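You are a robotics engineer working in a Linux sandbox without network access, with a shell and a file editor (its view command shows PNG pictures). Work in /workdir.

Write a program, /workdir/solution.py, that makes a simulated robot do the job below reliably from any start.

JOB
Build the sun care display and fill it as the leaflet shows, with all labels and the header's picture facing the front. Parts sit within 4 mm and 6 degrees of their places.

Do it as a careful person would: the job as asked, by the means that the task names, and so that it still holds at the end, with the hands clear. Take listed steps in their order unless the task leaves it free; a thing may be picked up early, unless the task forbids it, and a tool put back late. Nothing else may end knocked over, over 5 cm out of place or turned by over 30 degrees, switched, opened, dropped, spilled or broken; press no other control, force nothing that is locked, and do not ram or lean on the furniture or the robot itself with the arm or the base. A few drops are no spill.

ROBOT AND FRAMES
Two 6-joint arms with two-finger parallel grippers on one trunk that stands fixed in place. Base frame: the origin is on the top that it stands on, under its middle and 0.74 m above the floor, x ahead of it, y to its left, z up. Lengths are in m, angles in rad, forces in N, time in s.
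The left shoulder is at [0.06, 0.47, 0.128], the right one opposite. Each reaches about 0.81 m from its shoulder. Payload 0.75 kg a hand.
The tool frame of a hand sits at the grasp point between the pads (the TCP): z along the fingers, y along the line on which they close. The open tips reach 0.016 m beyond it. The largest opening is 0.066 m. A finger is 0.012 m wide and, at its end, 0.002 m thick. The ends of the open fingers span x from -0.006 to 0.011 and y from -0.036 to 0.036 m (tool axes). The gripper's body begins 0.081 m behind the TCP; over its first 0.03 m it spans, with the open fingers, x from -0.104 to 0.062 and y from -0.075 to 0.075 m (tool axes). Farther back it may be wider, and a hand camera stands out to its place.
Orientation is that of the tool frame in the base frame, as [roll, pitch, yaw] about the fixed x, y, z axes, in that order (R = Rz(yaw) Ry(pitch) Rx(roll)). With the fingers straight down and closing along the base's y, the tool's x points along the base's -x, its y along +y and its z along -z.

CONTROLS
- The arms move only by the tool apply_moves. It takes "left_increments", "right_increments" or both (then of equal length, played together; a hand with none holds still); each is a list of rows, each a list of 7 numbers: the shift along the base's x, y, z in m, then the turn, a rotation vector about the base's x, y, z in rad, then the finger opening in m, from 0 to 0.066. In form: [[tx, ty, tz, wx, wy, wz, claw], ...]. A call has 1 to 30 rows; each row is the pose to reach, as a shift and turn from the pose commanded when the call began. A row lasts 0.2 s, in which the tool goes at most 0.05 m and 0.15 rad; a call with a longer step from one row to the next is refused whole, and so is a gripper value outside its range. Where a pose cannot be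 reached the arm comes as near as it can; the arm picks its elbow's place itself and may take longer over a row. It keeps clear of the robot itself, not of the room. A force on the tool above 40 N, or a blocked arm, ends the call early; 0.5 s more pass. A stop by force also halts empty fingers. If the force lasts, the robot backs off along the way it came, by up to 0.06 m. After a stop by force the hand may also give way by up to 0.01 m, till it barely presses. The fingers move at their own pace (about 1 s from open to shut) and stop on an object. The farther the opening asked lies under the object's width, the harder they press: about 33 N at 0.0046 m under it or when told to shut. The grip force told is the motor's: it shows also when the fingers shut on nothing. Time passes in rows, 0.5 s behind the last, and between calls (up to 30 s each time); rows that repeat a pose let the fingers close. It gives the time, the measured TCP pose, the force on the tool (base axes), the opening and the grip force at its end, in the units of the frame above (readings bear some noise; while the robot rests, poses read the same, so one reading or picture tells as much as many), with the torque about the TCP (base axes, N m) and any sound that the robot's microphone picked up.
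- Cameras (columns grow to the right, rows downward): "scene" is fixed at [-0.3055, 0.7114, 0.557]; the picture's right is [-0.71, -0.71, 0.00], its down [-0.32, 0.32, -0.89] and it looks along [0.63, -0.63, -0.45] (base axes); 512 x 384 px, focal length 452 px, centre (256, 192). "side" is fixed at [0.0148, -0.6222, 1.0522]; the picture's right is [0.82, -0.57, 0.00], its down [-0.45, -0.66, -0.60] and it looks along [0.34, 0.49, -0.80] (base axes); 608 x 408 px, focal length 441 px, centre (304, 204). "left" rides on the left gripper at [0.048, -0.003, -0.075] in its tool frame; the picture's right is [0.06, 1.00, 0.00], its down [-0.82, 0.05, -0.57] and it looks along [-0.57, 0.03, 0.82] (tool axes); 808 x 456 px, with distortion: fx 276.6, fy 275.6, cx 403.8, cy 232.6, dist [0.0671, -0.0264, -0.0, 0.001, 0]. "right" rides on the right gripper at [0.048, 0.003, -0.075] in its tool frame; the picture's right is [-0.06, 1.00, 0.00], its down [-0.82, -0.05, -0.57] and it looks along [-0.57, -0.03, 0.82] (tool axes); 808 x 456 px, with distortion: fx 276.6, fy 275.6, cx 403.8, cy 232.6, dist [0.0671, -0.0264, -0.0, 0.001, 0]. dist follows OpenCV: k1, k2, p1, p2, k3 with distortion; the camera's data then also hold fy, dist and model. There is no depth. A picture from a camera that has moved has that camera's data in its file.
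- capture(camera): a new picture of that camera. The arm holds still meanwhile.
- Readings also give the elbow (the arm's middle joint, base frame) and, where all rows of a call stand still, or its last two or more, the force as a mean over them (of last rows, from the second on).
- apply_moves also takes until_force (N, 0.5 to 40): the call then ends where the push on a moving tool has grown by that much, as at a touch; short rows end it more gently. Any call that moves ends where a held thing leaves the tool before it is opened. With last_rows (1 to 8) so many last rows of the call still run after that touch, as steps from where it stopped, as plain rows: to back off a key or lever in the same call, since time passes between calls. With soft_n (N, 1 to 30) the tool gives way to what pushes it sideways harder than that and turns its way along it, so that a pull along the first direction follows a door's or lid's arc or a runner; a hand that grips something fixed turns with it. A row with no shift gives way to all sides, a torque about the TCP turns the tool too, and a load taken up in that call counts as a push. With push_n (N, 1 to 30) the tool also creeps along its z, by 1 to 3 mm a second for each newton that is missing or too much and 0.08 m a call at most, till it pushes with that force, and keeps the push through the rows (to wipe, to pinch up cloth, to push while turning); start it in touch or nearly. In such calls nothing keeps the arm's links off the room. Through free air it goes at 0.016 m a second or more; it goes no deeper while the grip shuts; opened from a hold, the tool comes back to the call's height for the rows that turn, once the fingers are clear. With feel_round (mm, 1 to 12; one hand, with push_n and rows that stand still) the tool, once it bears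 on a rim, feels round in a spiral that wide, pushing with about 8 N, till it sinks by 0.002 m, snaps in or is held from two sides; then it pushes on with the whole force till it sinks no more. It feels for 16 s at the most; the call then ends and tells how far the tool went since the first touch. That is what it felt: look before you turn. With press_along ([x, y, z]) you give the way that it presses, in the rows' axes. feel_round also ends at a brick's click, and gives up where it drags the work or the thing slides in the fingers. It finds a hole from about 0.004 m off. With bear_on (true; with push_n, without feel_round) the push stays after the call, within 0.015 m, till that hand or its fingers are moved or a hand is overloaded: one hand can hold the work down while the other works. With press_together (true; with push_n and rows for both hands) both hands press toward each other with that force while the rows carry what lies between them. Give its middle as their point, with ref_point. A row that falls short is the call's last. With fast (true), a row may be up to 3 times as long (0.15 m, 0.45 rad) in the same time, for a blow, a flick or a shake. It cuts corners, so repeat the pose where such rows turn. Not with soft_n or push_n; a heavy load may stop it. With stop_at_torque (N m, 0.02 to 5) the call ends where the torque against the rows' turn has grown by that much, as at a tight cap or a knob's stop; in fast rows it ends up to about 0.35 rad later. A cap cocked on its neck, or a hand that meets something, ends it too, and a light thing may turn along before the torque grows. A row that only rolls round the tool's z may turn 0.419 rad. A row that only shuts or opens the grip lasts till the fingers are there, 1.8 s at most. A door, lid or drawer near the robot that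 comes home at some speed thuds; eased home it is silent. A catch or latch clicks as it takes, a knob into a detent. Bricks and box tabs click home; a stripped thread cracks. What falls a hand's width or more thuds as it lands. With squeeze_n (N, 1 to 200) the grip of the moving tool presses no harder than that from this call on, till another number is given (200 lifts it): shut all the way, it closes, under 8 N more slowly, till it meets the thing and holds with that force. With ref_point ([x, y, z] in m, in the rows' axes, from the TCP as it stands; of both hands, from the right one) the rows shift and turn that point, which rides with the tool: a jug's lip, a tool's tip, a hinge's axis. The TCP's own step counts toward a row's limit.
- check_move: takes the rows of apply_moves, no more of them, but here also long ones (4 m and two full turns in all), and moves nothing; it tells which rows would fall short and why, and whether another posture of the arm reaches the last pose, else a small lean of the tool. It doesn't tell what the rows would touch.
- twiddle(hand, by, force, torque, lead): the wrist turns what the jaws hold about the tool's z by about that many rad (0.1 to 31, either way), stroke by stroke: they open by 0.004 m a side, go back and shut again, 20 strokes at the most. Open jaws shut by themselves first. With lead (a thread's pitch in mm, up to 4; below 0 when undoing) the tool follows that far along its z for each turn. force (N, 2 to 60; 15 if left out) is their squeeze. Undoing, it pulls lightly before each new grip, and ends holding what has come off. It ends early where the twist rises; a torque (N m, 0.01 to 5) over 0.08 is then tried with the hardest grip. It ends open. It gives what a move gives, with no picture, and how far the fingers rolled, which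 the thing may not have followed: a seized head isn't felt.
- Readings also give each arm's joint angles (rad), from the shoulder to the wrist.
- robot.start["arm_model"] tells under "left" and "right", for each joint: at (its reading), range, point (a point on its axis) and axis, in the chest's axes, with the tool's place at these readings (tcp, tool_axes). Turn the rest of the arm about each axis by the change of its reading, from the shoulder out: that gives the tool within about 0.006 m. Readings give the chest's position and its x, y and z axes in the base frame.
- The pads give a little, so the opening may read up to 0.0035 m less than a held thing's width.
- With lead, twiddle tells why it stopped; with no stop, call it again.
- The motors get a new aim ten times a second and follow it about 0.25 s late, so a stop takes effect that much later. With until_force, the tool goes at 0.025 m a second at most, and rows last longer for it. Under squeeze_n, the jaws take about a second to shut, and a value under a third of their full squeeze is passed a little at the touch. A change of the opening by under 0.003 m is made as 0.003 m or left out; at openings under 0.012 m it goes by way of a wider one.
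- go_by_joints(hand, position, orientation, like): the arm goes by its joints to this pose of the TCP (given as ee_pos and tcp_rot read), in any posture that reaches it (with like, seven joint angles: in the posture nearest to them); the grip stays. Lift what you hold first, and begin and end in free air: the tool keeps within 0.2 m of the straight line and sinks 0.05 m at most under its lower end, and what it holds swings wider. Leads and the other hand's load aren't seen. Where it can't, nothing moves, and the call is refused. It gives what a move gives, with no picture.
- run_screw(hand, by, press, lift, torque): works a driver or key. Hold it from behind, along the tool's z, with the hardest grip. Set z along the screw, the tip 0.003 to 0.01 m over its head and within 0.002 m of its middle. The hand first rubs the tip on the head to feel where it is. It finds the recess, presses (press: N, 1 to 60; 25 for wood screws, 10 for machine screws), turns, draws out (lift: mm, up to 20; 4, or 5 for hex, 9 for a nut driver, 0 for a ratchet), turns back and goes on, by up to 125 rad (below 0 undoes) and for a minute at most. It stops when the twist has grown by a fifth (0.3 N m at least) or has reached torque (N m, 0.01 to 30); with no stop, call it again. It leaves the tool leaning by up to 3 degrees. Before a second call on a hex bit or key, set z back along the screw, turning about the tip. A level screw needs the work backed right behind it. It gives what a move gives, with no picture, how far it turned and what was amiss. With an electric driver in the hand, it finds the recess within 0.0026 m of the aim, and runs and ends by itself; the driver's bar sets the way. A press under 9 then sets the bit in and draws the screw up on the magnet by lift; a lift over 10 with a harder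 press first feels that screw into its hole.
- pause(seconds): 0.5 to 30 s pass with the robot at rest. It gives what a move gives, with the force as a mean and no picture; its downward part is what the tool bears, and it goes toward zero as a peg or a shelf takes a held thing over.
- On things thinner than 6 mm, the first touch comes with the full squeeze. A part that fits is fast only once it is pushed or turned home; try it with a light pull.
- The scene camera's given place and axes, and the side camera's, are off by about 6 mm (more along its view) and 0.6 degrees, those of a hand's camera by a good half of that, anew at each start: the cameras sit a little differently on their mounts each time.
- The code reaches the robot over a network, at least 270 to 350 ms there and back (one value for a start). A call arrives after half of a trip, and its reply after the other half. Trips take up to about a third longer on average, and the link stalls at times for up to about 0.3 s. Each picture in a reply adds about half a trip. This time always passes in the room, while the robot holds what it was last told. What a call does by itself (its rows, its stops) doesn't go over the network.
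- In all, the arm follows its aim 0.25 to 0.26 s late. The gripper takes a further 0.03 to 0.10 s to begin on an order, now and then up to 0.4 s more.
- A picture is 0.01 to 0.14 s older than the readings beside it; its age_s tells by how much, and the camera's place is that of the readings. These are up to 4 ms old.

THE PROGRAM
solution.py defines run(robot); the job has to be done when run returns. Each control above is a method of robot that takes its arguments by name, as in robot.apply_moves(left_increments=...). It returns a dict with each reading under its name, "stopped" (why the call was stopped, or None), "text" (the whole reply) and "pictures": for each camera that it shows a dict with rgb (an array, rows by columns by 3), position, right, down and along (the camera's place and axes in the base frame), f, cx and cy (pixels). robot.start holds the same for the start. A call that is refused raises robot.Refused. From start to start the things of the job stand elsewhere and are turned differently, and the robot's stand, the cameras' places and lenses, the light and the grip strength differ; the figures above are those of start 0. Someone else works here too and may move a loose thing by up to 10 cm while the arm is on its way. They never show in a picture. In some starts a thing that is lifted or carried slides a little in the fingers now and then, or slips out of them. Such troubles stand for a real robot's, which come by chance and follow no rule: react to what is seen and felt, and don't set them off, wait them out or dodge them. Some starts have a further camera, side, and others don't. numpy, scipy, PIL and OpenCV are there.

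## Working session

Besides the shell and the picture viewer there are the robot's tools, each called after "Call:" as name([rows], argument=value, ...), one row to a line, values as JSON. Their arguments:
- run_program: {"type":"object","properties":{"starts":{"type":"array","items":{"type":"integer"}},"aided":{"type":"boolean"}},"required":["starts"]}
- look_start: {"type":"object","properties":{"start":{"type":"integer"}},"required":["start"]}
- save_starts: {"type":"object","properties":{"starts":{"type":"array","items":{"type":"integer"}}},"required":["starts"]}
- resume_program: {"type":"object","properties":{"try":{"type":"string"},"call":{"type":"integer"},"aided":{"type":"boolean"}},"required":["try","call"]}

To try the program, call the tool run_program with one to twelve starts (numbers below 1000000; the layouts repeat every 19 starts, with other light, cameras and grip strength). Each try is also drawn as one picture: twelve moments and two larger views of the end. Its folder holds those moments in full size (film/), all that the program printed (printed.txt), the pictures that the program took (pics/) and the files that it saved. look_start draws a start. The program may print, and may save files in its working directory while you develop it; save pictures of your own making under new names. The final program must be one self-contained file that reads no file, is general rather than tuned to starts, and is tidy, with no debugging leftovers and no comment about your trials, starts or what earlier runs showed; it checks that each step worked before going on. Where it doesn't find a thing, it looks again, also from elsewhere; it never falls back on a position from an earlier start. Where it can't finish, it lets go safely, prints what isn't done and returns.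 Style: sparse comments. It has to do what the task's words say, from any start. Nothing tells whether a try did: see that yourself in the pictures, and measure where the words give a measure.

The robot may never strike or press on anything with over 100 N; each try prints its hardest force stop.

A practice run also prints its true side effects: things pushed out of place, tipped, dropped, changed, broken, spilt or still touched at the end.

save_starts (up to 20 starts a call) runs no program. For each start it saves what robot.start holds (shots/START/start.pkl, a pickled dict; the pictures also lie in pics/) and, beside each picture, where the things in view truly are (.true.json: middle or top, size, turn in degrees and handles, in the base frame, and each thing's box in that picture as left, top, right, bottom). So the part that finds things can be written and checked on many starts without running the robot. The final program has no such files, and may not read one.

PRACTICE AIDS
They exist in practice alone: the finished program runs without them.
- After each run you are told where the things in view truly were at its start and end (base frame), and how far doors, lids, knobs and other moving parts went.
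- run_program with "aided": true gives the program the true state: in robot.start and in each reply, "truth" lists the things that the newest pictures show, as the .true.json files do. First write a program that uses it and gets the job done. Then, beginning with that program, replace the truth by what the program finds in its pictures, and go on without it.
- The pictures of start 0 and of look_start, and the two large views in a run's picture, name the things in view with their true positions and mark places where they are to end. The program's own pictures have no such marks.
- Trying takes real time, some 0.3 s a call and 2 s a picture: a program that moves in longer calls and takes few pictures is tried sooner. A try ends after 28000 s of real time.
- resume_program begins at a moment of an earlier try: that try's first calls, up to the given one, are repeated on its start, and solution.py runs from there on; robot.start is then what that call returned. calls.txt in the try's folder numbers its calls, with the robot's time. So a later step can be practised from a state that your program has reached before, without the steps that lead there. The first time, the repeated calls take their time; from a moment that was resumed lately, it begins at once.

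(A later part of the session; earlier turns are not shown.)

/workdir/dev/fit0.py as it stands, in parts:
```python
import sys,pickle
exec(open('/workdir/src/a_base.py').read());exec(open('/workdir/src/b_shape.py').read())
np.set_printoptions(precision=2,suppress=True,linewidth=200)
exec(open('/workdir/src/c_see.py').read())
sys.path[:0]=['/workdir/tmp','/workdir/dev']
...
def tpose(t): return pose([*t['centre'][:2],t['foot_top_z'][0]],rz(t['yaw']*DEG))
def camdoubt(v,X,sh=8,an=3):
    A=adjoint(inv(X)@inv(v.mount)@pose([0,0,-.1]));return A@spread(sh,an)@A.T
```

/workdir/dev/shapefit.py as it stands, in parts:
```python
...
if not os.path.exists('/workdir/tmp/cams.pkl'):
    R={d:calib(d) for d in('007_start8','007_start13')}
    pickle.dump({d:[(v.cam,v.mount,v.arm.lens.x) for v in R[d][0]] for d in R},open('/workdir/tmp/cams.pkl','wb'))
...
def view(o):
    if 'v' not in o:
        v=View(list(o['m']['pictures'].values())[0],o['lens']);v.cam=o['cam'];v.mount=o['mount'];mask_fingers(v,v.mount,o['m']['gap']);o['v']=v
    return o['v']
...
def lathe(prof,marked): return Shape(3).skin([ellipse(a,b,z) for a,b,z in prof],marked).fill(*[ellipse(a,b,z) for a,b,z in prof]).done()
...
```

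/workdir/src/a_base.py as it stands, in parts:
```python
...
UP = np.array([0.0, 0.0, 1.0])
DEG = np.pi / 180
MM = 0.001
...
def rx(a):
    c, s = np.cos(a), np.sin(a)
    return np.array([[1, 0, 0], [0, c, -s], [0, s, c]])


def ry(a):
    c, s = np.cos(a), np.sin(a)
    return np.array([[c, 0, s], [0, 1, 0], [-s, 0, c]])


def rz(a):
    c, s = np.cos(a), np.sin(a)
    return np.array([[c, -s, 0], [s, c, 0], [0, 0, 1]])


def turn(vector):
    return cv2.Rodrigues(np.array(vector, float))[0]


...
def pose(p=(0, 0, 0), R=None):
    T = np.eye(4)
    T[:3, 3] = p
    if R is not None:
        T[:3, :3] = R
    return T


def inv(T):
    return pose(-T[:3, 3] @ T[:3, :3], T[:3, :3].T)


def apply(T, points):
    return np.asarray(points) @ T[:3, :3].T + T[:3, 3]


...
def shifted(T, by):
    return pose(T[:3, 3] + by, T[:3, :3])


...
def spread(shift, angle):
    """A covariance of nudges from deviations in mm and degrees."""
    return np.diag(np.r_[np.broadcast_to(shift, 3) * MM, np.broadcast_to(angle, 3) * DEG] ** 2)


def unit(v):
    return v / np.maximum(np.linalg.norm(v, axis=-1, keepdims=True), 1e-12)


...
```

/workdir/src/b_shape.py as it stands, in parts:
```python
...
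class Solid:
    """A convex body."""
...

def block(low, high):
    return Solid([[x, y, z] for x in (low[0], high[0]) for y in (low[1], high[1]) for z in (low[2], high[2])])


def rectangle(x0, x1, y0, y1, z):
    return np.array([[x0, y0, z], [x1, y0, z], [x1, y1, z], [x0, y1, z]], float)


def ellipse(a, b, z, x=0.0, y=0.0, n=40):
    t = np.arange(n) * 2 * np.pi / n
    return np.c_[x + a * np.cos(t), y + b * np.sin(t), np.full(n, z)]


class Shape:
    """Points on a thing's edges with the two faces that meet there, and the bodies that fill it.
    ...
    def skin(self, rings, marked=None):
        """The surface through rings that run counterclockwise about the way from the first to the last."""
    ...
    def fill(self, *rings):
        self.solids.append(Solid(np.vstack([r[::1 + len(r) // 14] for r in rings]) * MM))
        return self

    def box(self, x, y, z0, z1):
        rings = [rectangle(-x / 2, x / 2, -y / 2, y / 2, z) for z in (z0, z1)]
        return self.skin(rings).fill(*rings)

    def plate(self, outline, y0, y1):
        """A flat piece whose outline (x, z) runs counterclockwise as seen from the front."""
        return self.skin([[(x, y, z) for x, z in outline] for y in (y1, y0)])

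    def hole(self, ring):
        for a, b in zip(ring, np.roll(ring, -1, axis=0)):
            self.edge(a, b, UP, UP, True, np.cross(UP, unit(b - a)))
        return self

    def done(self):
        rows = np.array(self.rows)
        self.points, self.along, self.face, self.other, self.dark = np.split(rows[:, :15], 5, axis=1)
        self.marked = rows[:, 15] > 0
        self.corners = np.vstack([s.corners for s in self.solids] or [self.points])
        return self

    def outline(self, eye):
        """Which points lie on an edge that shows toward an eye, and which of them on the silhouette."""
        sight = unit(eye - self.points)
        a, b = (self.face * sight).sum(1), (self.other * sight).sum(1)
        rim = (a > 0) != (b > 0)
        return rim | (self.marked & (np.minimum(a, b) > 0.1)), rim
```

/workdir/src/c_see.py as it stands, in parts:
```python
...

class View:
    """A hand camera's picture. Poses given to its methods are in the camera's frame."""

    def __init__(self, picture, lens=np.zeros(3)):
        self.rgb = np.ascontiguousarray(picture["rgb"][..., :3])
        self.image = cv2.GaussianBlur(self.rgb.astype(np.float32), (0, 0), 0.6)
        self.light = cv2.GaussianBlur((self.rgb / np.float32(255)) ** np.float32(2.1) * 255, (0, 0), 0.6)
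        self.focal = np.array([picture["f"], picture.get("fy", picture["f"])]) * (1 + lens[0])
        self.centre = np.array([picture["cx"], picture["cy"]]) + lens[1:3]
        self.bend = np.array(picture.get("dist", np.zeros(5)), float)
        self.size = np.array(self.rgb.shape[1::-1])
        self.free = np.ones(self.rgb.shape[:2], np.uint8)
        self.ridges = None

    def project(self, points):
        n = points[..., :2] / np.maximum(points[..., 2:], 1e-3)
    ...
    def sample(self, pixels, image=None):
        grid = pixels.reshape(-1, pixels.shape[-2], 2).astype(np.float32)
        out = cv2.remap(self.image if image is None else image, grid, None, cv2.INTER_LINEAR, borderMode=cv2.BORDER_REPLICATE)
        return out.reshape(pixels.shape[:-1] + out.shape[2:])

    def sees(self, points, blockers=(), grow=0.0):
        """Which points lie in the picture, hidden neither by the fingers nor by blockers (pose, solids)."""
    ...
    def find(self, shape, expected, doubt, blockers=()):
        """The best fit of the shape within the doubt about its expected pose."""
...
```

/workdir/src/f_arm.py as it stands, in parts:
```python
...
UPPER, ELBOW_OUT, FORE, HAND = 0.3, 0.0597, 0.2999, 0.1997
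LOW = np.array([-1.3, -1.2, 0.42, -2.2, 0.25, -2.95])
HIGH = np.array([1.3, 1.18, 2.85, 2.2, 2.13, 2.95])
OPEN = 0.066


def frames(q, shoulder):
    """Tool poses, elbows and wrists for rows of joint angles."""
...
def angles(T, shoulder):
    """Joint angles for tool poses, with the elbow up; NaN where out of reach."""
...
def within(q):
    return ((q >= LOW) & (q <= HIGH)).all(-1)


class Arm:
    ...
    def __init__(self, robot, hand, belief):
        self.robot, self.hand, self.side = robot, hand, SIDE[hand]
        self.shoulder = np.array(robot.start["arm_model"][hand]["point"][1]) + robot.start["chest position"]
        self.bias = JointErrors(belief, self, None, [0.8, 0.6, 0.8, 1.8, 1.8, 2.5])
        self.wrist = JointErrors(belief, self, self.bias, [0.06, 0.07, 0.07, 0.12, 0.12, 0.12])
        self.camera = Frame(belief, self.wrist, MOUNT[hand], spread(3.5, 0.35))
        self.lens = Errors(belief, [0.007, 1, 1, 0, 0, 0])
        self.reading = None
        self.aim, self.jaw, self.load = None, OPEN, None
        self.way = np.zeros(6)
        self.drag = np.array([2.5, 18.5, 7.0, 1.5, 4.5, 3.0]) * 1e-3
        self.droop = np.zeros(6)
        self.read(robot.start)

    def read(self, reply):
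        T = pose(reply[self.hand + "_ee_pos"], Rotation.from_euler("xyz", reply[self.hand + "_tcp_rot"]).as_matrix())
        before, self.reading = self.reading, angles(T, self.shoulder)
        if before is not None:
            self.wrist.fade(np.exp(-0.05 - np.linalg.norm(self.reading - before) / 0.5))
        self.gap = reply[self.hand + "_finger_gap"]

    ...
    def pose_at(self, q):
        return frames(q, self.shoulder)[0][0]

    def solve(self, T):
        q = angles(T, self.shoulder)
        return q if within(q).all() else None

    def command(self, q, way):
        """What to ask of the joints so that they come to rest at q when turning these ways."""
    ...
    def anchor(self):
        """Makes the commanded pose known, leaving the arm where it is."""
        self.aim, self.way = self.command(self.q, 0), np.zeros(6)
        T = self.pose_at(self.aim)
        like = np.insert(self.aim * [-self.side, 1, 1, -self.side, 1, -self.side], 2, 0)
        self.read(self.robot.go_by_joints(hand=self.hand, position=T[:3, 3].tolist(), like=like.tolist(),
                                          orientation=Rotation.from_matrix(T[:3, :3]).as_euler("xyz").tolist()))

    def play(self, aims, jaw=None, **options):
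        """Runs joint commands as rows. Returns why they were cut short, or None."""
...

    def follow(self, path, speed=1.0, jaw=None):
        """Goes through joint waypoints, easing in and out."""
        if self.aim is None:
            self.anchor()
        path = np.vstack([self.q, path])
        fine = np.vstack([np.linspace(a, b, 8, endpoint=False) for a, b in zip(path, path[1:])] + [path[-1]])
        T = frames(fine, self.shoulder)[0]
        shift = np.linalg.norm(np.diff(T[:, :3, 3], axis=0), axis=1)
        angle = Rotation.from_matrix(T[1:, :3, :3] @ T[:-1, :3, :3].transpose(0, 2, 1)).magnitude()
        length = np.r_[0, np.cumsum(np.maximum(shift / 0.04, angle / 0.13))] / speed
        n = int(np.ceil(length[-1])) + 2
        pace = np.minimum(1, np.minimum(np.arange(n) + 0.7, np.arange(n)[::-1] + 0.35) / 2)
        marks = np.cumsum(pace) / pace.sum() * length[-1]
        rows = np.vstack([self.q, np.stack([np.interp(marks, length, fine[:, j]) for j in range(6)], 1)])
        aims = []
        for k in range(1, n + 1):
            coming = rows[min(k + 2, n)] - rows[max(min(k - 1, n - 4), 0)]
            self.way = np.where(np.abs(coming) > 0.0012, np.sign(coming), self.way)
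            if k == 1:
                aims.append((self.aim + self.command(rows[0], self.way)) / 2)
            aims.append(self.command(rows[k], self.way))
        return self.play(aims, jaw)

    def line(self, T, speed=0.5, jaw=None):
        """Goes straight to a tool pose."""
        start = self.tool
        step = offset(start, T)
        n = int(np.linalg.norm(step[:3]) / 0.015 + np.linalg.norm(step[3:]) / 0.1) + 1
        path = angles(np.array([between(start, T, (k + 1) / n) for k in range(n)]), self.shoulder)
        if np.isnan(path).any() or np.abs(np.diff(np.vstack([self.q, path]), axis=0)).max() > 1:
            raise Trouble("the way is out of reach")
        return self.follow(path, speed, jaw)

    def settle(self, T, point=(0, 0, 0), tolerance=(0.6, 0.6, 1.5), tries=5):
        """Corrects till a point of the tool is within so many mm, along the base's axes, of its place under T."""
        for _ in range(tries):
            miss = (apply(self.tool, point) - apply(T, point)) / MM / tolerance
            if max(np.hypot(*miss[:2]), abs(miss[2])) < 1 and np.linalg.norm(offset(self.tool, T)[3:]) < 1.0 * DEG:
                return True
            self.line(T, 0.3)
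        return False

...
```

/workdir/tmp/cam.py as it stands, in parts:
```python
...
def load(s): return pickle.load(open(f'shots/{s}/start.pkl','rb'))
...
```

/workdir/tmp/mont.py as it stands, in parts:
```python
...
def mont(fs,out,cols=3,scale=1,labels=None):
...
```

View /workdir/tmp/a.png

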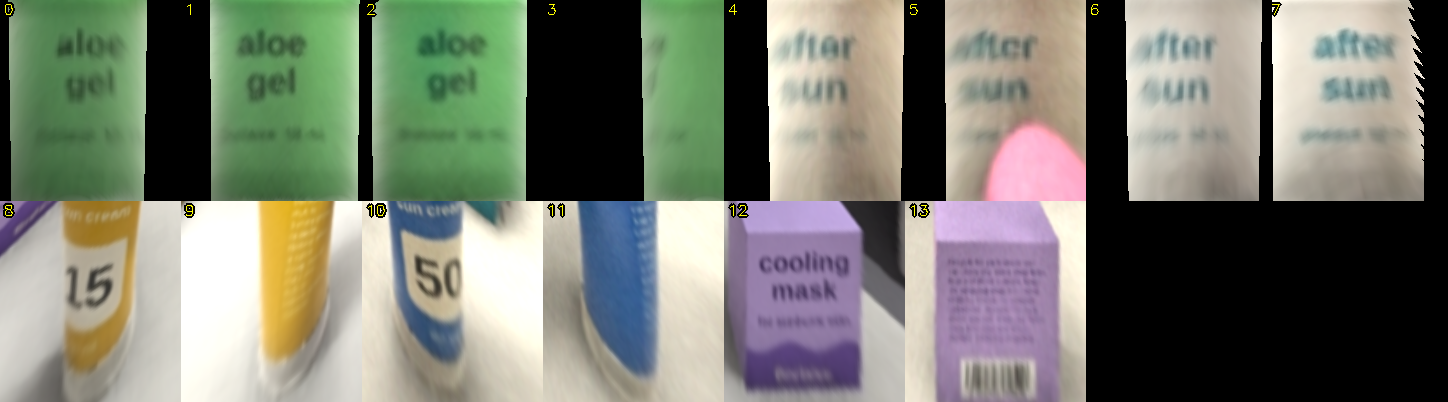

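```bash
cd /workdir && cat > tmp/a.py <<'E'
exec(open('/workdir/dev/shapefit.py').read())
L=pickle.load(open('runs/007_start8/log.pkl','rb'));seen={}
for m in L[1:]:
    for t in m['truth']:
        if t['name'] in('leaflet','pink rugby ball','slotted board holder'): seen[t['name']]=t
print(seen)
t=seen['leaflet'];ims=[]
T=pose([*t['centre'][:2],0],rz(t['yaw']*DEG));tilt=np.arccos(t['centre'][2]*2/.297);print(tilt/DEG)
x,z=np.meshgrid(np.arange(-230,230),np.arange(170,-170,-1));P=apply(T,np.stack([x,z*np.sin(tilt),z*np.cos(tilt)],-1)*MM+[0,0,t['centre'][2]]);acc=0;ws=1e-9
for o in ALL:
    if o['d']!='007_start8': continue
    v=view(o);c=apply(inv(v.cam),P);w=v.sees(c.reshape(-1,3)).reshape(x.shape)/np.linalg.norm(c,axis=-1)**8;acc=acc+v.sample(v.project(c))*w[...,None];ws=ws+w
im=(acc/ws[...,None])[...,::-1].astype(np.uint8).copy()
for k in range(-200,201,50): cv2.putText(im,str(k),(k+230,338),0,.35,(0,0,255));cv2.line(im,(k+230,0),(k+230,340),(0,0,255))
for k in range(-150,151,50): cv2.putText(im,str(k),(0,170-k),0,.35,(0,0,255));cv2.line(im,(0,170-k),(460,170-k),(0,0,255))
ims=[cv2.resize(im,(616,456))]
def ring(r,z,x=0,y=0): return ellipse(r,r,z,x,y,12)
R=[ring(55,0),ring(55,45),ring(45,75,15,-5),ring(40,200,-24,-10),ring(40,400,-89,-10),ring(105,0,60,-470),ring(105,20,60,-470),ring(72,85,60,-470),ring(55,165,60,-470)]
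for i in(39,42+17,14):
    v=view(ALL[i]);im=v.rgb[:,:,::-1].copy()
    for r in R:
        c=apply(inv(v.cam),r*MM)
        if c[:,2].min()>.02: cv2.polylines(im,[v.project(c).astype(np.int32)],True,(0,255,0))
    ims.append(im[::-1,::-1])
ims[0]=np.pad(ims[0],((0,0),(0,192),(0,0)));mont([i.copy() for i in ims],'tmp/a.png',2,.9)
E
time python3 tmp/a.py
```

```text
{'slotted board holder': {'name': 'slotted board holder', 'centre': [0.561, 0.137, 0.011], 'size': [0.244, 0.09, 0.022], 'yaw': -88.0, 'tilt': 0, 'foot_top_z': [0.0, 0.022]}, 'pink rugby ball': {'name': 'pink rugby ball', 'centre': [0.63, 0.44, 0.056], 'size': [0.176, 0.104, 0.104], 'yaw': 93.0, 'tilt': 0, 'foot_top_z': [0.004, 0.108]}, 'leaflet': {'name': 'leaflet', 'centre': [0.652, -0.383, 0.133], 'size': [0.42, 0.193, 0.265], 'yaw': -90.0, 'tilt': 0, 'foot_top_z': [0.0, 0.265]}}
26.411448808347703
real	0m4.744s
user	0m3.662s
sys	0m0.981s
```

View /workdir/tmp/a.png

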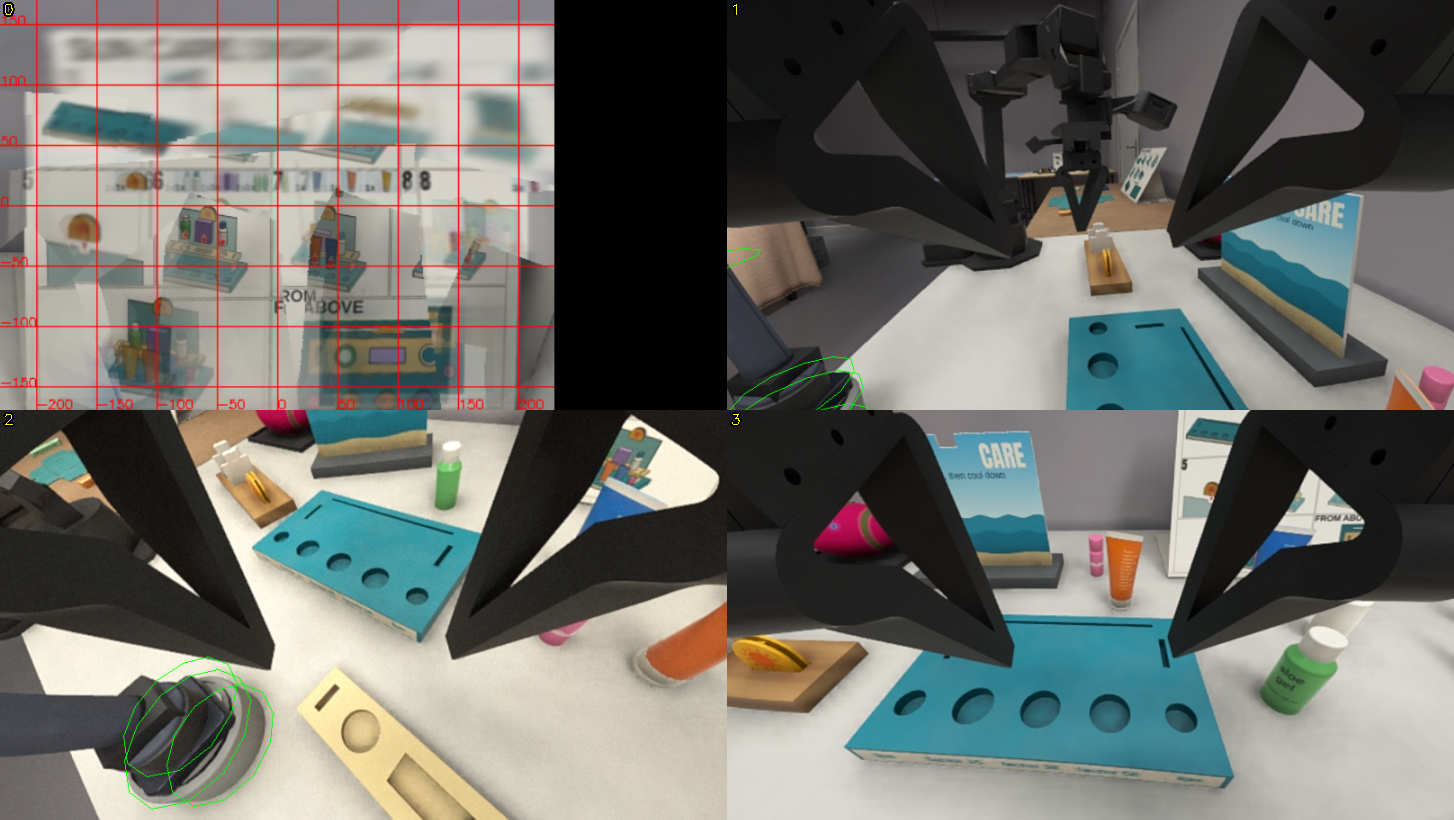

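```bash
cd /workdir && python3 - <<'E'
s=open('tmp/a.py').read()
s=s.replace("+[0,0,t['centre'][2]]);acc","+[0,-.0965+.1485*np.sin(tilt),t['centre'][2]]);acc")
s=s[:s.index("ims=[cv2.resize")]+"cv2.imwrite('tmp/a.png',cv2.resize(im,None,fx=1.6,fy=1.6))\n"
open('tmp/a.py','w').write(s)
E
python3 tmp/a.py >/dev/null
```

```text
(no output)
```

View /workdir/tmp/a.png

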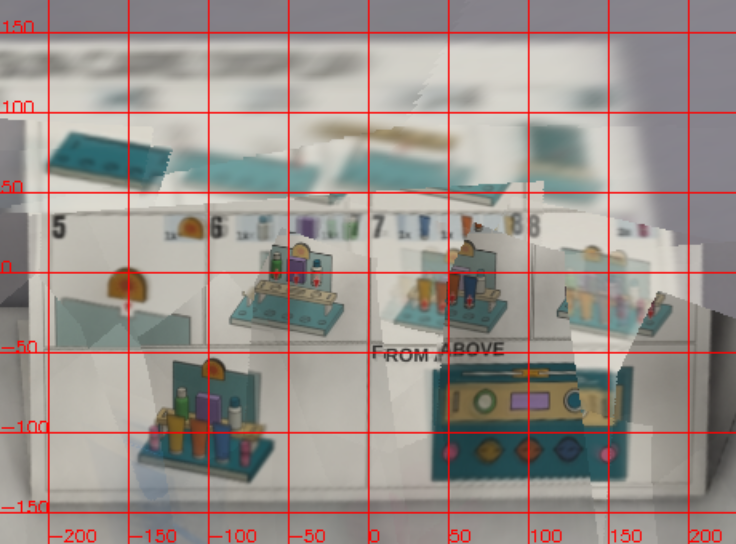

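```bash
cd /workdir && cat > tmp/a.py <<'E'
exec(open('/workdir/dev/shapefit.py').read())
def lathe2(parts,marked):
    s=Shape(3).skin([ellipse(a,b,z) for i,P in enumerate(parts) for a,b,z in P[i>0:]],marked)
    for P in parts: s.fill(*[ellipse(a,b,z) for a,b,z in P])
    return s.done()
bot=lathe2([[(r,r,z) for r,z in P] for P in(((15.4,0),(16.9,2),(16.9,62.3),(12,70.3)),((12,70.3),(11.9,87.3),(10.9,88.3)))],[3])
for n in('green','white'):
    acc=0;ws=0
    a,z=np.meshgrid(np.arange(-180,180,2)*DEG,np.arange(56,31,-1.));N=np.stack([np.sin(a),-np.cos(a),0*a],-1);P=(N*16.9+UP*z[...,None])*MM
    for o in ALL:
        v=view(o)
        for t in o['truth']:
            if t['name'].startswith(n):
                X=inv(v.cam)@tpose(t)
                if X[2,3]<.3 and v.sees(apply(X,np.array([[0,0,.03]])))[0]:
                    f=v.find(bot,X,camdoubt(v,X,.6,.15)+spread([.6,.6,.3],[.05,.05,.01]))
                    if f and f.share>.7:
                        X=f.X;d=inv(X)[:3,3]-P;c=(unit(d)*N).sum(-1);w=np.clip(c-.2,0,1)**2/np.linalg.norm(d,axis=-1)**4
                        g=v.sample(v.project(apply(X,P)),v.rgb.astype(np.float32))[...,0 if n=='white' else 1]
                        bg=(g[0]+g[-1])/2;acc=acc+w*(1-g/bg);ws=ws+w
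    ink=acc/(ws+1e-9);ink=ink[:,70:111];print(n,ink.max());print(np.round(ink.mean(1)*100))
    for rows in(slice(3,7),slice(7,12),slice(14,18),slice(18,23)): print('"'+''.join(str(int(np.clip(x/ink.max()*11+.5,0,9))) for x in ink[rows].mean(0))+'"')
E
python3 tmp/a.py
```

```text
green 0.4224589031665917
[-3. -3. -3. -1.  4. 13. 19. 22. 23. 21. 13.  2. -2. -3. -1.  2.  8. 14. 17. 16. 16. 14. 10.  6.  3.]
"00001233322003775223433344322244444321000"
"00025676776413554346754456644577665432100"
"00000000011111122112233333223686310000000"
"00000002468655798646787655544576311000000"
white 0.4725912267168244
[-8. -8. -7. -4.  3. 15. 24. 26. 26. 25. 21. 12.  1. -5. -7. -6. -2.  5. 14. 19. 22. 22. 21. 16.  8.]
"12232221001478753355310012222221000123321"
"47765677533577521477522489755676424896310"
"00000000000000000000000000000011100000000"
"00013555555443577533479854589754579853111"
```

```bash
cd /workdir && python3 - <<'E'
s=open('src/b_shape.py').read()
s=s.replace('''    def plate(self''','''    def lathe(self, sections, marked=()):
        """A body of convex sections, each a list of (half width, half depth, height)."""
        self.skin([ellipse(*ring) for i, section in enumerate(sections) for ring in section[i > 0:]], marked)
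        for section in sections:
            self.fill(*(ellipse(*ring) for ring in section))
        return self

    def plate(self''')
s=s.replace('''        self.corners = np.vstack([s.corners for s in self.solids] or [self.points])
        return self
''','''        self.corners = np.vstack([s.corners for s in self.solids] or [self.points])
        self.low, self.high = self.corners.min(0), self.corners.max(0)
        self.middle = (self.low + self.high) / 2
        return self

    def distance(self, points):
        return np.min([solid.distance(points) for solid in self.solids], axis=0)
''')
s=s.replace('''def ellipse(''','''def mirrored(half):
    return half + [(-x, z) for x, z in half[::-1]]


def ellipse(''')
s=s.replace('''def block(low, high):
    return Solid([[x, y, z] for x in (low[0], high[0]) for y in (low[1], high[1]) for z in (low[2], high[2])])
''','''def lattice(xs, ys, zs):
    return np.array([[x, y, z] for x in xs for y in ys for z in zs], float)


def thinned(points, cell):
    return points[np.unique(np.round(points / cell), axis=0, return_index=True)[1]]
''')
s=s.replace('''np.vstack([r[::1 + len(r) // 14] for r in rings])''','''np.vstack([r[::1 + len(r) // 21] for r in rings])''')
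open('src/b_shape.py','w').write(s)

s=open('src/c_see.py').read()
s=s.replace('''

class View:''','''
# hue, its tolerance, least and most saturation
COLOURS = {"yellow": (44, 7, 0.5, 1), "orange": (20, 10, 0.48, 1), "blue": (215, 11, 0.38, 1), "green": (121, 28, 0.22, 1),
           "teal": (192, 11, 0.4, 1), "sky": (196, 14, 0.2, 1), "lilac": (266, 22, 0.15, 1), "pink": (337, 16, 0.28, 0.68),
           "cream": (43, 11, 0.15, 0.48), "wood": (30, 8, 0.3, 0.68), "gold": (35, 15, 0.62, 1),
           "magenta": (335, 16, 0.7, 1), "pale": (0, 180, 0, 0.27), "strong": (0, 180, 0.36, 1)}


class View:''')
s=s.replace('''        self.ridges = None

''','''        self.ridges, self.hsv, self.paints = None, None, {}

    def paint(self, colour):
        """Where the picture has a colour, with the table taken as white."""
        if self.hsv is None:
            pixels = self.image[::4, ::4][self.free[::4, ::4] > 0]
            pale = pixels[pixels.min(1) > 0.7 * pixels.max(1)]
            white = np.median(pale[pale.sum(1) >= np.percentile(pale.sum(1), 50)], axis=0) if len(pale) else 200
            self.hsv = cv2.cvtColor(self.image / np.float32(white), cv2.COLOR_RGB2HSV)
        if colour not in self.paints:
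            hue, width, least, most = COLOURS[colour]
            h, s, v = np.moveaxis(self.hsv, 2, 0)
            self.paints[colour] = (np.abs((h - hue + 180) % 360 - 180) <= width) & (s >= least) & (s <= most) & (v > 0.2)
        return self.paints[colour]

    def coloured(self, colour, points):
        """Which points show at all, and which of them in a colour."""
        pixels = self.project(points) + 0.5
        x, y = (np.clip(pixels[..., k], 0, self.size[k] - 1) for k in (0, 1))
        shown = (x == pixels[..., 0]) & (y == pixels[..., 1]) & (points[..., 2] > 0.03)
        spot = y.astype(int), x.astype(int)
        shown &= self.free[spot] > 0
        return shown, shown & self.paint(colour)[spot]

''')
open('src/c_see.py','w').write(s)
E
cat > src/d_parts.py <<'E'
# ---------------------------------------------------------------- parts

X_AXIS, Y_AXIS = np.eye(3)[:2]
PAD = np.array([0.003, 0.0, 0.007])
LYING = [rx(a * DEG) for a in (90, -90)]


class Grip:
    """A tool pose in a thing's frame, with the pads on a spot (mm) and leaning from upright about their line."""

    def __init__(self, spot, across, width, lean, flip, cost):
        z, y = turn(across * lean * DEG) @ -UP, across * flip
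        R = np.c_[np.cross(y, z), y, z]
        self.G, self.width = pose(np.array(spot) * MM - R @ PAD, R), width * MM
        self.cost = cost + (lean / 60) ** 2 + 0.3 * (lean * flip > 0)


def grips(spot, across, width, leans, cost=0.0):
    return [Grip(spot, across, width, lean, flip, cost) for lean in leans for flip in (1, -1)]


def fan(most, step):
    return np.arange(-most, most + 1, step)


def round_grips(z, width, cost=0.0):
    return [g for a in range(0, 180, 15) for g in grips((0, 0, z), rz(a * DEG) @ X_AXIS, width, fan(72, 12), cost)]


class Kind:
    """What is known of a kind of thing.

    paint: points (mm) by colour. turns: in how many turns it looks right, 0 for any.
    patch: points on the front, and a colour that they have there but not on the back.
    """

    def __init__(self, name, shape, paint=None, grips=(), turns=1, lying=(), patch=None, ink=None, squeeze=16):
        self.name, self.shape, self.grips, self.turns = name, shape.done(), grips, turns
        self.patch, self.squeeze = patch, squeeze
        self.ink = ink and np.array([list(line) for line in ink], float)
        self.round = turns == 0 or ink is not None
        self.paint = {colour: points * MM for colour, points in (paint or {}).items()}
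        self.rests = [np.eye(4)] + [pose(UP * -(shape.corners @ R[2]).min(), R) for R in lying]
        self.hull = thinned(np.vstack([shape.corners, shape.points]), 0.016)
        cloud = np.random.default_rng(1).uniform(shape.low - 0.025, shape.high + 0.025, (3000, 3))
        self.halo = cloud[(np.abs(shape.distance(cloud) - 0.016) < 0.007) & (cloud[:, 2] > 0)][:40]


def plinth_kind():
    shape = Shape(4).box(300, 170, 2, 26)
    shape.step = 2.5
    for x, r in ((0, 18), (62, 18), (-62, 18), (122, 13), (-122, 13)):
        shape.hole(ellipse(r, r, 26, x, -44))
    for x in (-118, 118):
        shape.hole(rectangle(x - 3.5, x + 3.5, 7.5, 48.5, 26))
    shape.hole(rectangle(-111, 111, 67.5, 72.5, 26))
    return Kind("plinth", shape, {"teal": lattice(np.linspace(-140, 140, 7), (-76, -15, 20, 58, 79), [26])})


def support_kind():
    shape = Shape(2).plate(mirrored([(18, 0), (20, 2), (20, 14), (28, 14), (28, 54), (14, 54), (14, 69), (12, 71)]), -2.9, 2.9)
    for half, z0, z1 in ((20, 1, 14), (28, 14, 54), (14, 54, 70)):
        shape.fill(*(rectangle(-half, half, -2.9, 2.9, z) for z in (z0, z1)))
    held = grips((0, 0, 42), X_AXIS, 56, fan(60, 6), 0.3) + grips((0, 0, 46), Y_AXIS, 6, fan(30, 10))
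    return Kind("support", shape, grips=held, turns=2, squeeze=25)


def shelf_kind():
    shape = Shape(4).box(269.6, 55.6, 0, 14)
    shape.step = 2.5
    for s in (-1, 1):
        shape.hole(ellipse(18, 18, 14, s * 72)).hole(rectangle(s * 118 - 4, s * 118 + 4, -15, 15, 14))
    shape.hole(rectangle(-31, 31, -13, 13, 14))
    held = [g for x in (0, -30, 30, -60, 60) for g in grips((x, 0, 11), Y_AXIS, 56, fan(42, 7), abs(x) / 40)]
    held += [g for x in (-42.5, 42.5) for g in grips((x, 0, 15), X_AXIS, 23, fan(28, 7), 3)]
    return Kind("shelf", shape, {"cream": lattice((-129, -102, -43, 43, 102, 129), (-21, 0, 21), [14])}, held, 2, squeeze=28)


def header_kind():
    shape = Shape(4).plate(mirrored([(109.8, 0), (109.8, 205), (13, 205), (13, 191)]), -2, 2)
    for x0, x1, z0, z1 in ((-110, 110, 0, 191), (-110, -13, 191, 205), (13, 110, 191, 205)):
        shape.fill(*(rectangle(x0, x1, -2, 2, z) for z in (z0, z1)))
    held = grips((0, 0, 178), Y_AXIS, 4, fan(30, 10))
    for s in (-1, 1):
        held += [g for x in (28, 60, 92) for g in grips((s * x, 0, 190), Y_AXIS, 4, fan(70, 7), x / 50)]
    paint = {"sky": lattice(np.linspace(-98, 98, 6), [-2], (45, 62, 80, 155, 196))}
    return Kind("header", shape, paint, held, squeeze=33)


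def topper_kind():
    arc = [(29.8 * np.cos(a), 23 + 29.8 * np.sin(a)) for a in np.linspace(0, np.pi, 25)]
    outline, shape = [(29.8, 0)] + arc + [(-29.8, 0)], Shape(2)
    for y0, y1 in ((-6, -2.65), (2.65, 6)):
        shape.plate(outline, y0, y1)
    shape.fill(*(np.array([(x, y, z) for x, z in outline]) for y in (-6, 6)))
    paint = {"gold": np.vstack([lattice((-20, 0, 20), [0], (18, 34)), [[0, 0, 46]]])}
    return Kind("topper", shape, paint, grips((0, 0, 39), Y_AXIS, 12, fan(63, 7)), squeeze=25)


def tube_kind(colour):
    rings = [(16, 16, 0), (16, 16, 18), (16.2, 16.1, 19), (16.6, 15.7, 32), (17.9, 14.6, 46), (19.6, 12.1, 62),
             (21.8, 8.4, 80), (23.8, 4.2, 95), (25.1, 1, 105.7), (25.1, 1, 112.2)]
    shape = Shape().lathe([rings[:5], rings[4:7], rings[6:]], (2, 8))
    paint = {colour: np.vstack([lattice((-9, 9), [0], (28, 60)), lattice((-15, 0, 15), [0], (74, 86, 98))])}
    held = grips((0, 0, 98), X_AXIS, 48, fan(60, 10), 0.3) + grips((0, 0, 106), Y_AXIS, 4, fan(50, 10))
    patch = "pale", lattice((-11, -8, 8, 11), [-12], (38, 43, 48, 53, 58))
    return Kind(colour + " tube", shape, paint, held, lying=LYING, patch=patch)


def bottle_kind(name, paint, ink):
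    body, cap = [(15.4, 0), (16.9, 2), (16.9, 62.3), (12, 70.3)], [(12, 70.3), (11.9, 87.3), (10.9, 88.3)]
    shape = Shape().lathe([[(r, r, z) for r, z in section] for section in (body, cap)], [3])
    return Kind(name, shape, paint, round_grips(80, 24), lying=LYING[:1], ink=ink)


def carton_kind():
    held = grips((0, 0, 68), Y_AXIS, 24, fan(60, 10)) + grips((0, 0, 68), X_AXIS, 60, fan(60, 10), 1.5)
    paint = {"lilac": lattice((-22, 0, 22), (-5, 5), (30, 52, 75))}
    patch = "strong", lattice((-15, -9, -3, 3, 9, 15), [-12], (15, 18))
    return Kind("carton", Shape().box(59.7, 23.8, 0, 82.2), paint, held, lying=LYING, patch=patch, squeeze=14)


def balm_kind():
    shape = Shape().lathe([[(r, r, z) for r, z in ((11.2, 0), (11.7, 1), (11.7, 40), (11.9, 42), (11.9, 69.3), (10.9, 70.3))]])
    paint = {"pink": lattice((-4, 4), (-4, 4), (8, 38, 52, 64))}
    return Kind("lip balm", shape, paint, round_grips(59, 24), turns=0, lying=LYING[:1])


def leaflet_kind():
    def sheet(xs, heights, y=0.0):
        return lattice(xs, [y], heights) @ rx(-30 * DEG).T + 7 * UP

    rings = [sheet((-210, 210), (0, 297), y)[[0, 2, 3, 1]] for y in (2, 0)]
    shape = Shape(6).skin(rings).fill(rings[1], rectangle(-210, 210, 0, 190, 0))
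    teal = [sheet(np.linspace(48, 156, 5), (16, 39)), sheet((-185, -165, -145, -50, 50), [206]), sheet((-120, -85), [19])]
    pale = [sheet((-180, -30, 20, 185), (25, 65)), sheet((-105, 0, 105), (140, 230))]
    return Kind("leaflet", shape, {"teal": np.vstack(teal), "pale": np.vstack(pale)})


ALOE = ("00001233322003775223433344322244444321000", "00025676776413554346754456644577665432100",
        "00000000011111122112233333223686310000000", "00000002468655798646787655544576311000000")
AFTER_SUN = ("00001221001478753355310012222221000123321", "00035677533577521477522489755676424896310",
             "00000000000000000000000000000011100000000", "00000135555443577533479854589754579853100")
PLINTH, SUPPORT, SHELF, HEADER, TOPPER = plinth_kind(), support_kind(), shelf_kind(), header_kind(), topper_kind()
CARTON, BALM, LEAFLET = carton_kind(), balm_kind(), leaflet_kind()
TUBES = [tube_kind(colour) for colour in ("yellow", "orange", "blue")]
GREEN = bottle_kind("green bottle", {"green": lattice((-7, 7), (-7, 7), (10, 26, 42, 58))}, ALOE)
WHITE = bottle_kind("white bottle", {"teal": lattice((-5, 5), (-5, 5), (76, 85)),
                                     "pale": lattice((-7, 7), [0], (10, 24))}, AFTER_SUN)
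HOLDER = Kind("part holder", Shape(4).box(244, 80, 0, 22), {"wood": lattice(np.linspace(-112, 112, 7), (-33, 33), [20])}, turns=2)
STAND = Kind("board holder", Shape(4).box(244, 90, 0, 22), turns=2)
BALL = Kind("ball", Shape(8).box(176, 110, 0, 110), {"magenta": lattice((-45, 0, 45), (-20, 20), (40, 75))}, turns=2)


E
cat > src/g_room.py <<'E'
# ---------------------------------------------------------------- keeping clear

# x, y, z and radius in mm; for a finger y counts outward from its pad
FINGER = np.array([(1.5, 1, 13, 2.5), (6.5, 1, 13, 2.5), (-1.5, 2.5, 6, 3.5), (8.5, 2.5, 6, 3.5), (-4, 4.5, -4, 4.5),
                   (10, 4.5, -4, 4.5), (-8, 7.5, -16, 6.5), (12, 7.5, -16, 6.5), (-13, 11, -30, 8.5), (15, 11, -30, 8.5),
                   (-18, 15, -46, 11), (17, 15, -46, 11), (-13, 17, -66, 14), (8, 17, -66, 14)]) * MM
BODY = np.array([(x, y, -96, 18) for x in (-19, 9) for y in (-60, -30, 0, 30, 60)]
                + [(x, y, -124, 26) for x in (-80, -103) for y in (-13, 13)]
                + [(47, 0, -88, 16), (28, 0, -93, 14), (-50, 0, -128, 20), (-8, 0, -122, 32), (0, 0, -165, 36), (0, 0, -200, 38)]) * MM
BODY_SOLIDS = [Solid(lattice(*sides) * MM) for sides in (
    ((-35, 25), (-77, 77), (-105, -78)), ((20, 62), (-10, 10), (-100, -75)),
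    ((-127, -30), (-35, 35), (-147, -100)), ((-40, 30), (-30, 30), (-230, -100)))]
FIXED = [Solid(np.vstack([ellipse(r, r, z, x, y, 12) for r, z, x, y in rings]) * MM) for rings in (
    [(56, 0, 0, 0), (56, 45, 0, 0), (46, 80, 15, -5)], [(42, 50, 25, -10), (42, 700, -187, -10)])]
FEET = [Solid(np.vstack([ellipse(r, r, z, n=12) for r, z in rings]) * MM) for rings in (
    [(105, 0), (105, 18)], [(70, 0), (70, 85), (55, 165)])]
TRAVEL = 0.135


def hand_balls(gap):
    fingers = [(FINGER + [0, gap / 2, 0, 0]) * [1, s, 1, 1] for s in (-1, 1)]
    return np.vstack(fingers + [BODY])


def arm_bodies(arm):
    """An arm as it stands, as (pose, solids)."""
    T, elbow, wrist = (v[0] for v in frames(arm.q, arm.shoulder))
    finger = np.vstack([lattice((-1, 9), (0, 2), [16]), lattice((-32, 30), (6, 28), [-52]), lattice((-26, 20), (6, 30), [-78])])
    fingers = [Solid((finger * MM + [0, arm.gap / 2, 0]) * [1, s, 1]) for s in (-1, 1)]
    cube = lattice(*[(-0.036, 0.036)] * 3) @ rz(arm.q[0]).T
    bend = elbow - rz(arm.q[0]) @ ry(arm.q[1]) @ X_AXIS * ELBOW_OUT
    links = [Solid(np.vstack([a + cube, b + cube])) for a, b in ((arm.shoulder, bend), (bend, elbow), (elbow, wrist))]
    return [(T, fingers + BODY_SOLIDS), (np.eye(4), links)]


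class Room:
    """What an arm has to keep clear of: bodies given as (pose, solids), the table and itself."""

    REACH = 0.06

    def __init__(self, arm, bodies):
        self.arm, self.solids = arm, []
        for T, solids in bodies:
            for solid in solids:
                corners = apply(T, solid.corners)
                self.solids.append((corners.min(0), corners.max(0), (solid.planes @ inv(T)).T))

    def gaps(self, points, radii):
        """How far balls are from the bodies."""
        flat, radii = points.reshape(-1, 3), np.broadcast_to(radii, points.shape[:-1]).ravel()
        axes, reach = flat.T.copy(), radii + self.REACH
        above, below = axes + reach, axes - reach
        gaps = np.full(len(flat), self.REACH)
        for low, high, planes in self.solids:
            near = np.flatnonzero((below[2] < high[2]) & (above[1] > low[1]) & (below[1] < high[1])
                                  & (above[0] > low[0]) & (below[0] < high[0]) & (above[2] > low[2]))
            if len(near):
                gaps[near] = np.minimum(gaps[near], (flat[near] @ planes[:3] + planes[3]).max(1) - radii[near])
        return gaps.reshape(points.shape[:-1])

    def clearance(self, q, balls):
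        """For rows of joint angles: the least gap, the height of the hand's lowest point, and the tool poses."""
        T, elbow, wrist = frames(q, self.arm.shoulder)
        points = balls[:, :3] @ T[:, :3, :3].transpose(0, 2, 1) + T[:, None, :3, 3]
        forearm = elbow[:, None] + np.linspace(0, 0.82, 6)[:, None] * (wrist - elbow)[:, None]
        gap = self.gaps(np.concatenate([points, forearm], 1), np.r_[balls[:, 3], np.full(6, 0.037)]).min(1)
        upper, away = elbow - self.arm.shoulder, points - self.arm.shoulder
        along = np.clip((away * upper[:, None]).sum(2) / (upper * upper).sum(1)[:, None], 0, 1)
        own = np.linalg.norm(away - along[..., None] * upper[:, None], axis=2) - balls[:, 3] - 0.04
        return np.minimum(gap, own.min(1)), (points[..., 2] - balls[:, 3]).min(1), T

    def route(self, goal, balls, up=None):
        """Joint waypoints to a goal that keep well clear and high, with a speed for each; None if there are none."""
        start, rng = self.arm.q, np.random.default_rng(0)
        share = (1 - np.cos(np.linspace(0, np.pi, 30))) / 2
        knots = np.array([0, 0.06, 0.3, 0.7, 0.94, 1])
        hats = np.stack([np.interp(share, knots, row) for row in np.eye(6)[1:-1]], 1)
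        ends = [self.clearance(q, balls) for q in (start, goal)]
        first, last = (min(gap[0], low[0]) for gap, low, _ in ends)
        tilt = 0 if up is None else max(np.arccos(np.clip(T[0, 2, :3] @ up, -1, 1)) for _, _, T in ends)

        def judge(bends):
            paths = start + share[:, None] * (goal - start) + hats @ bends
            paths[:, 1:-1] = np.clip(paths[:, 1:-1], LOW, HIGH)
            gap, low, T = (v.reshape(paths.shape[:2] + v.shape[1:]) for v in self.clearance(paths.reshape(-1, 6), balls))
            move = np.diff(T, axis=1)
            shift = np.linalg.norm(move[..., :3, 3], axis=2)
            step = shift + 0.08 * np.linalg.norm(move[..., :3, :3], axis=(2, 3))
            gone = np.pad(np.cumsum(step, 1), ((0, 0), (1, 0)))
            needed = np.minimum(0.014, np.minimum(first + 0.12 * gone, last + 0.12 * (gone[:, -1:] - gone))) - 0.0015
            short = np.maximum(needed - np.minimum(gap, low), 0).max(1)
            price = 1 + 12 * np.maximum(1 - gap / 0.05, 0) ** 2
            if up is not None:
                price += 6 * np.maximum(np.arccos(np.clip(T[..., 2, :3] @ up, -1, 1)) - tilt, 0) ** 2
            sweep = np.linalg.norm(move[..., :2, 3], axis=2) + 0.5 * (step - shift)
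            cost = ((price[:, 1:] + price[:, :-1]) / 2 * step + 25 * np.clip(1 - low[:, 1:] / TRAVEL, 0, 0.4) * sweep).sum(1)
            return cost + 300 * short + 3 * (short > 0), short, paths, np.minimum(gap, low)

        def raised(q, height):
            lifted = self.arm.solve(shifted(self.arm.pose_at(q), UP * height))
            return lifted - q if lifted is not None else np.array([0, -2.0, 0.6, 0, 1.0, 0]) * height

        pool = [np.zeros((4, 6))]
        for a in (0, 0.05, 0.11, 0.2):
            for b in (0, 0.05, 0.11, 0.2):
                up0, up1 = raised(start, a), raised(goal, b)
                way = goal - start
                pool.append([up0 - 0.06 * way, 0.7 * up0 + 0.3 * up1, 0.3 * up0 + 0.7 * up1, up1 + 0.06 * way])
        pool, size = np.array(pool), 0.25
        for turns in range(16):
            cost, short, paths, gap = judge(pool)
            order = np.argsort(cost)
            best = order[0]
            if short[best] == 0 and (turns >= 4 or gap[best].min() > 0.045 and not pool[best].any()):
                return paths[best], np.interp(gap[best], [0.005, 0.045], [0.25, 1.0])
            noise = rng.normal(size=(40, 4, 6)) * (rng.random((40, 4, 1)) < 0.5) + 0.7 * rng.normal(size=(40, 1, 6)) * [[0.3], [1], [1], [0.3]]
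            children = pool[order[rng.integers(0, 4, 40)]] + noise * size * rng.random((40, 1, 1)) ** 2
            pool, size = np.vstack([pool[order[:4]], children]), size * (0.75 if short[best] == 0 else 1.08)
        return None


E
python3 - <<'E'
s=open('/workdir/src/f_arm.py').read()
a=s.index('    def follow(');b=s.index('    def line(')
s=s[:a]+'''    def follow(self, path, speed=1.0, jaw=None, free=True):
        """Goes through joint waypoints, easing in and out."""
        if self.aim is None:
            self.anchor()
        speed = np.repeat(np.broadcast_to(speed, len(path)), 8)
        path = np.vstack([self.q, path])
        fine = np.vstack([np.linspace(a, b, 8, endpoint=False) for a, b in zip(path, path[1:])] + [path[-1]])
        T = frames(fine, self.shoulder)[0]
        shift = np.linalg.norm(np.diff(T[:, :3, 3], axis=0), axis=1)
        angle = Rotation.from_matrix(T[1:, :3, :3] @ T[:-1, :3, :3].transpose(0, 2, 1)).magnitude()
        length = np.r_[0, np.cumsum(np.maximum(shift / 0.04, angle / 0.13) / speed + 1e-9)]
        n = int(np.ceil(length[-1])) + 2
        pace = np.minimum(1, np.minimum(np.arange(n) + 0.7, np.arange(n)[::-1] + 0.35) / 2)
        marks = np.cumsum(pace) / pace.sum() * length[-1]
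        rows = np.vstack([self.q, np.stack([np.interp(marks, length, fine[:, j]) for j in range(6)], 1)])
        aims = []
        for k in range(1, n + 1):
            coming = rows[min(k + 2, n)] - rows[max(min(k - 1, n - 4), 0)]
            moving = np.abs(coming) > STILL
            self.way = np.where(moving, np.sign(coming), self.way)
            if k == 1:
                aims.append((self.aim + self.command(rows[0], self.way)) / 2)
            aims.append(self.command(rows[k], self.way))
        stopped = self.play(aims, jaw)
        if free and not stopped:
            self.adapt(moving, speed[-1] * min(1.0, length[-1] / 3), np.linalg.norm(path[-1] - path[0]))
        return stopped

    def adapt(self, moved, speed, distance):
        """Learns each joint's droop and drag from where it came to rest."""
        miss = np.clip(self.aim - self.command(self.q, self.way), -0.015, 0.015)
        self.fit[:, 0, 0] += (0.0005 + 0.004 * min(distance, 1.0)) ** 2
        self.fit[:, 1, 1] += 0.0003 ** 2
        for j in np.flatnonzero(moved):
            slope = np.array([-1.0, self.way[j]])
            gain = self.fit[j] @ slope / (slope @ self.fit[j] @ slope + (0.001 + 0.008 * speed) ** 2)
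            self.fit[j] -= np.outer(gain, slope @ self.fit[j])
            self.droop[j] += gain[0] * miss[j]
            self.drag[j] = max(self.drag[j] + gain[1] * miss[j], 0)

'''+s[b:]
s=s.replace("OPEN = 0.066\n","OPEN = 0.066\nSTILL = np.array([0.5, 0.6, 0.8, 1.5, 1.5, 3.0]) * 1e-3\n")
s=s.replace('''        self.droop = np.zeros(6)
''','''        self.droop, self.fit = np.zeros(6), np.tile(np.eye(2) * 0.002 ** 2, (6, 1, 1))
''')
s=s.replace("def line(self, T, speed=0.5, jaw=None):","def line(self, T, speed=0.4, jaw=None, free=True):").replace("return self.follow(path, speed, jaw)","return self.follow(path, speed, jaw, free)")
s=s.replace("self.line(T, 0.3)","self.line(T, 0.15)")
s=s.replace('''    def solve(self, T):
        q = angles(T, self.shoulder)
        return q if within(q).all() else None
''','''    def solve(self, T):
        q = angles(T, self.shoulder)
        return q if within(q) else None
''')
open('/workdir/src/f_arm.py','w').write(s)
E
```

```text
(no output)
```

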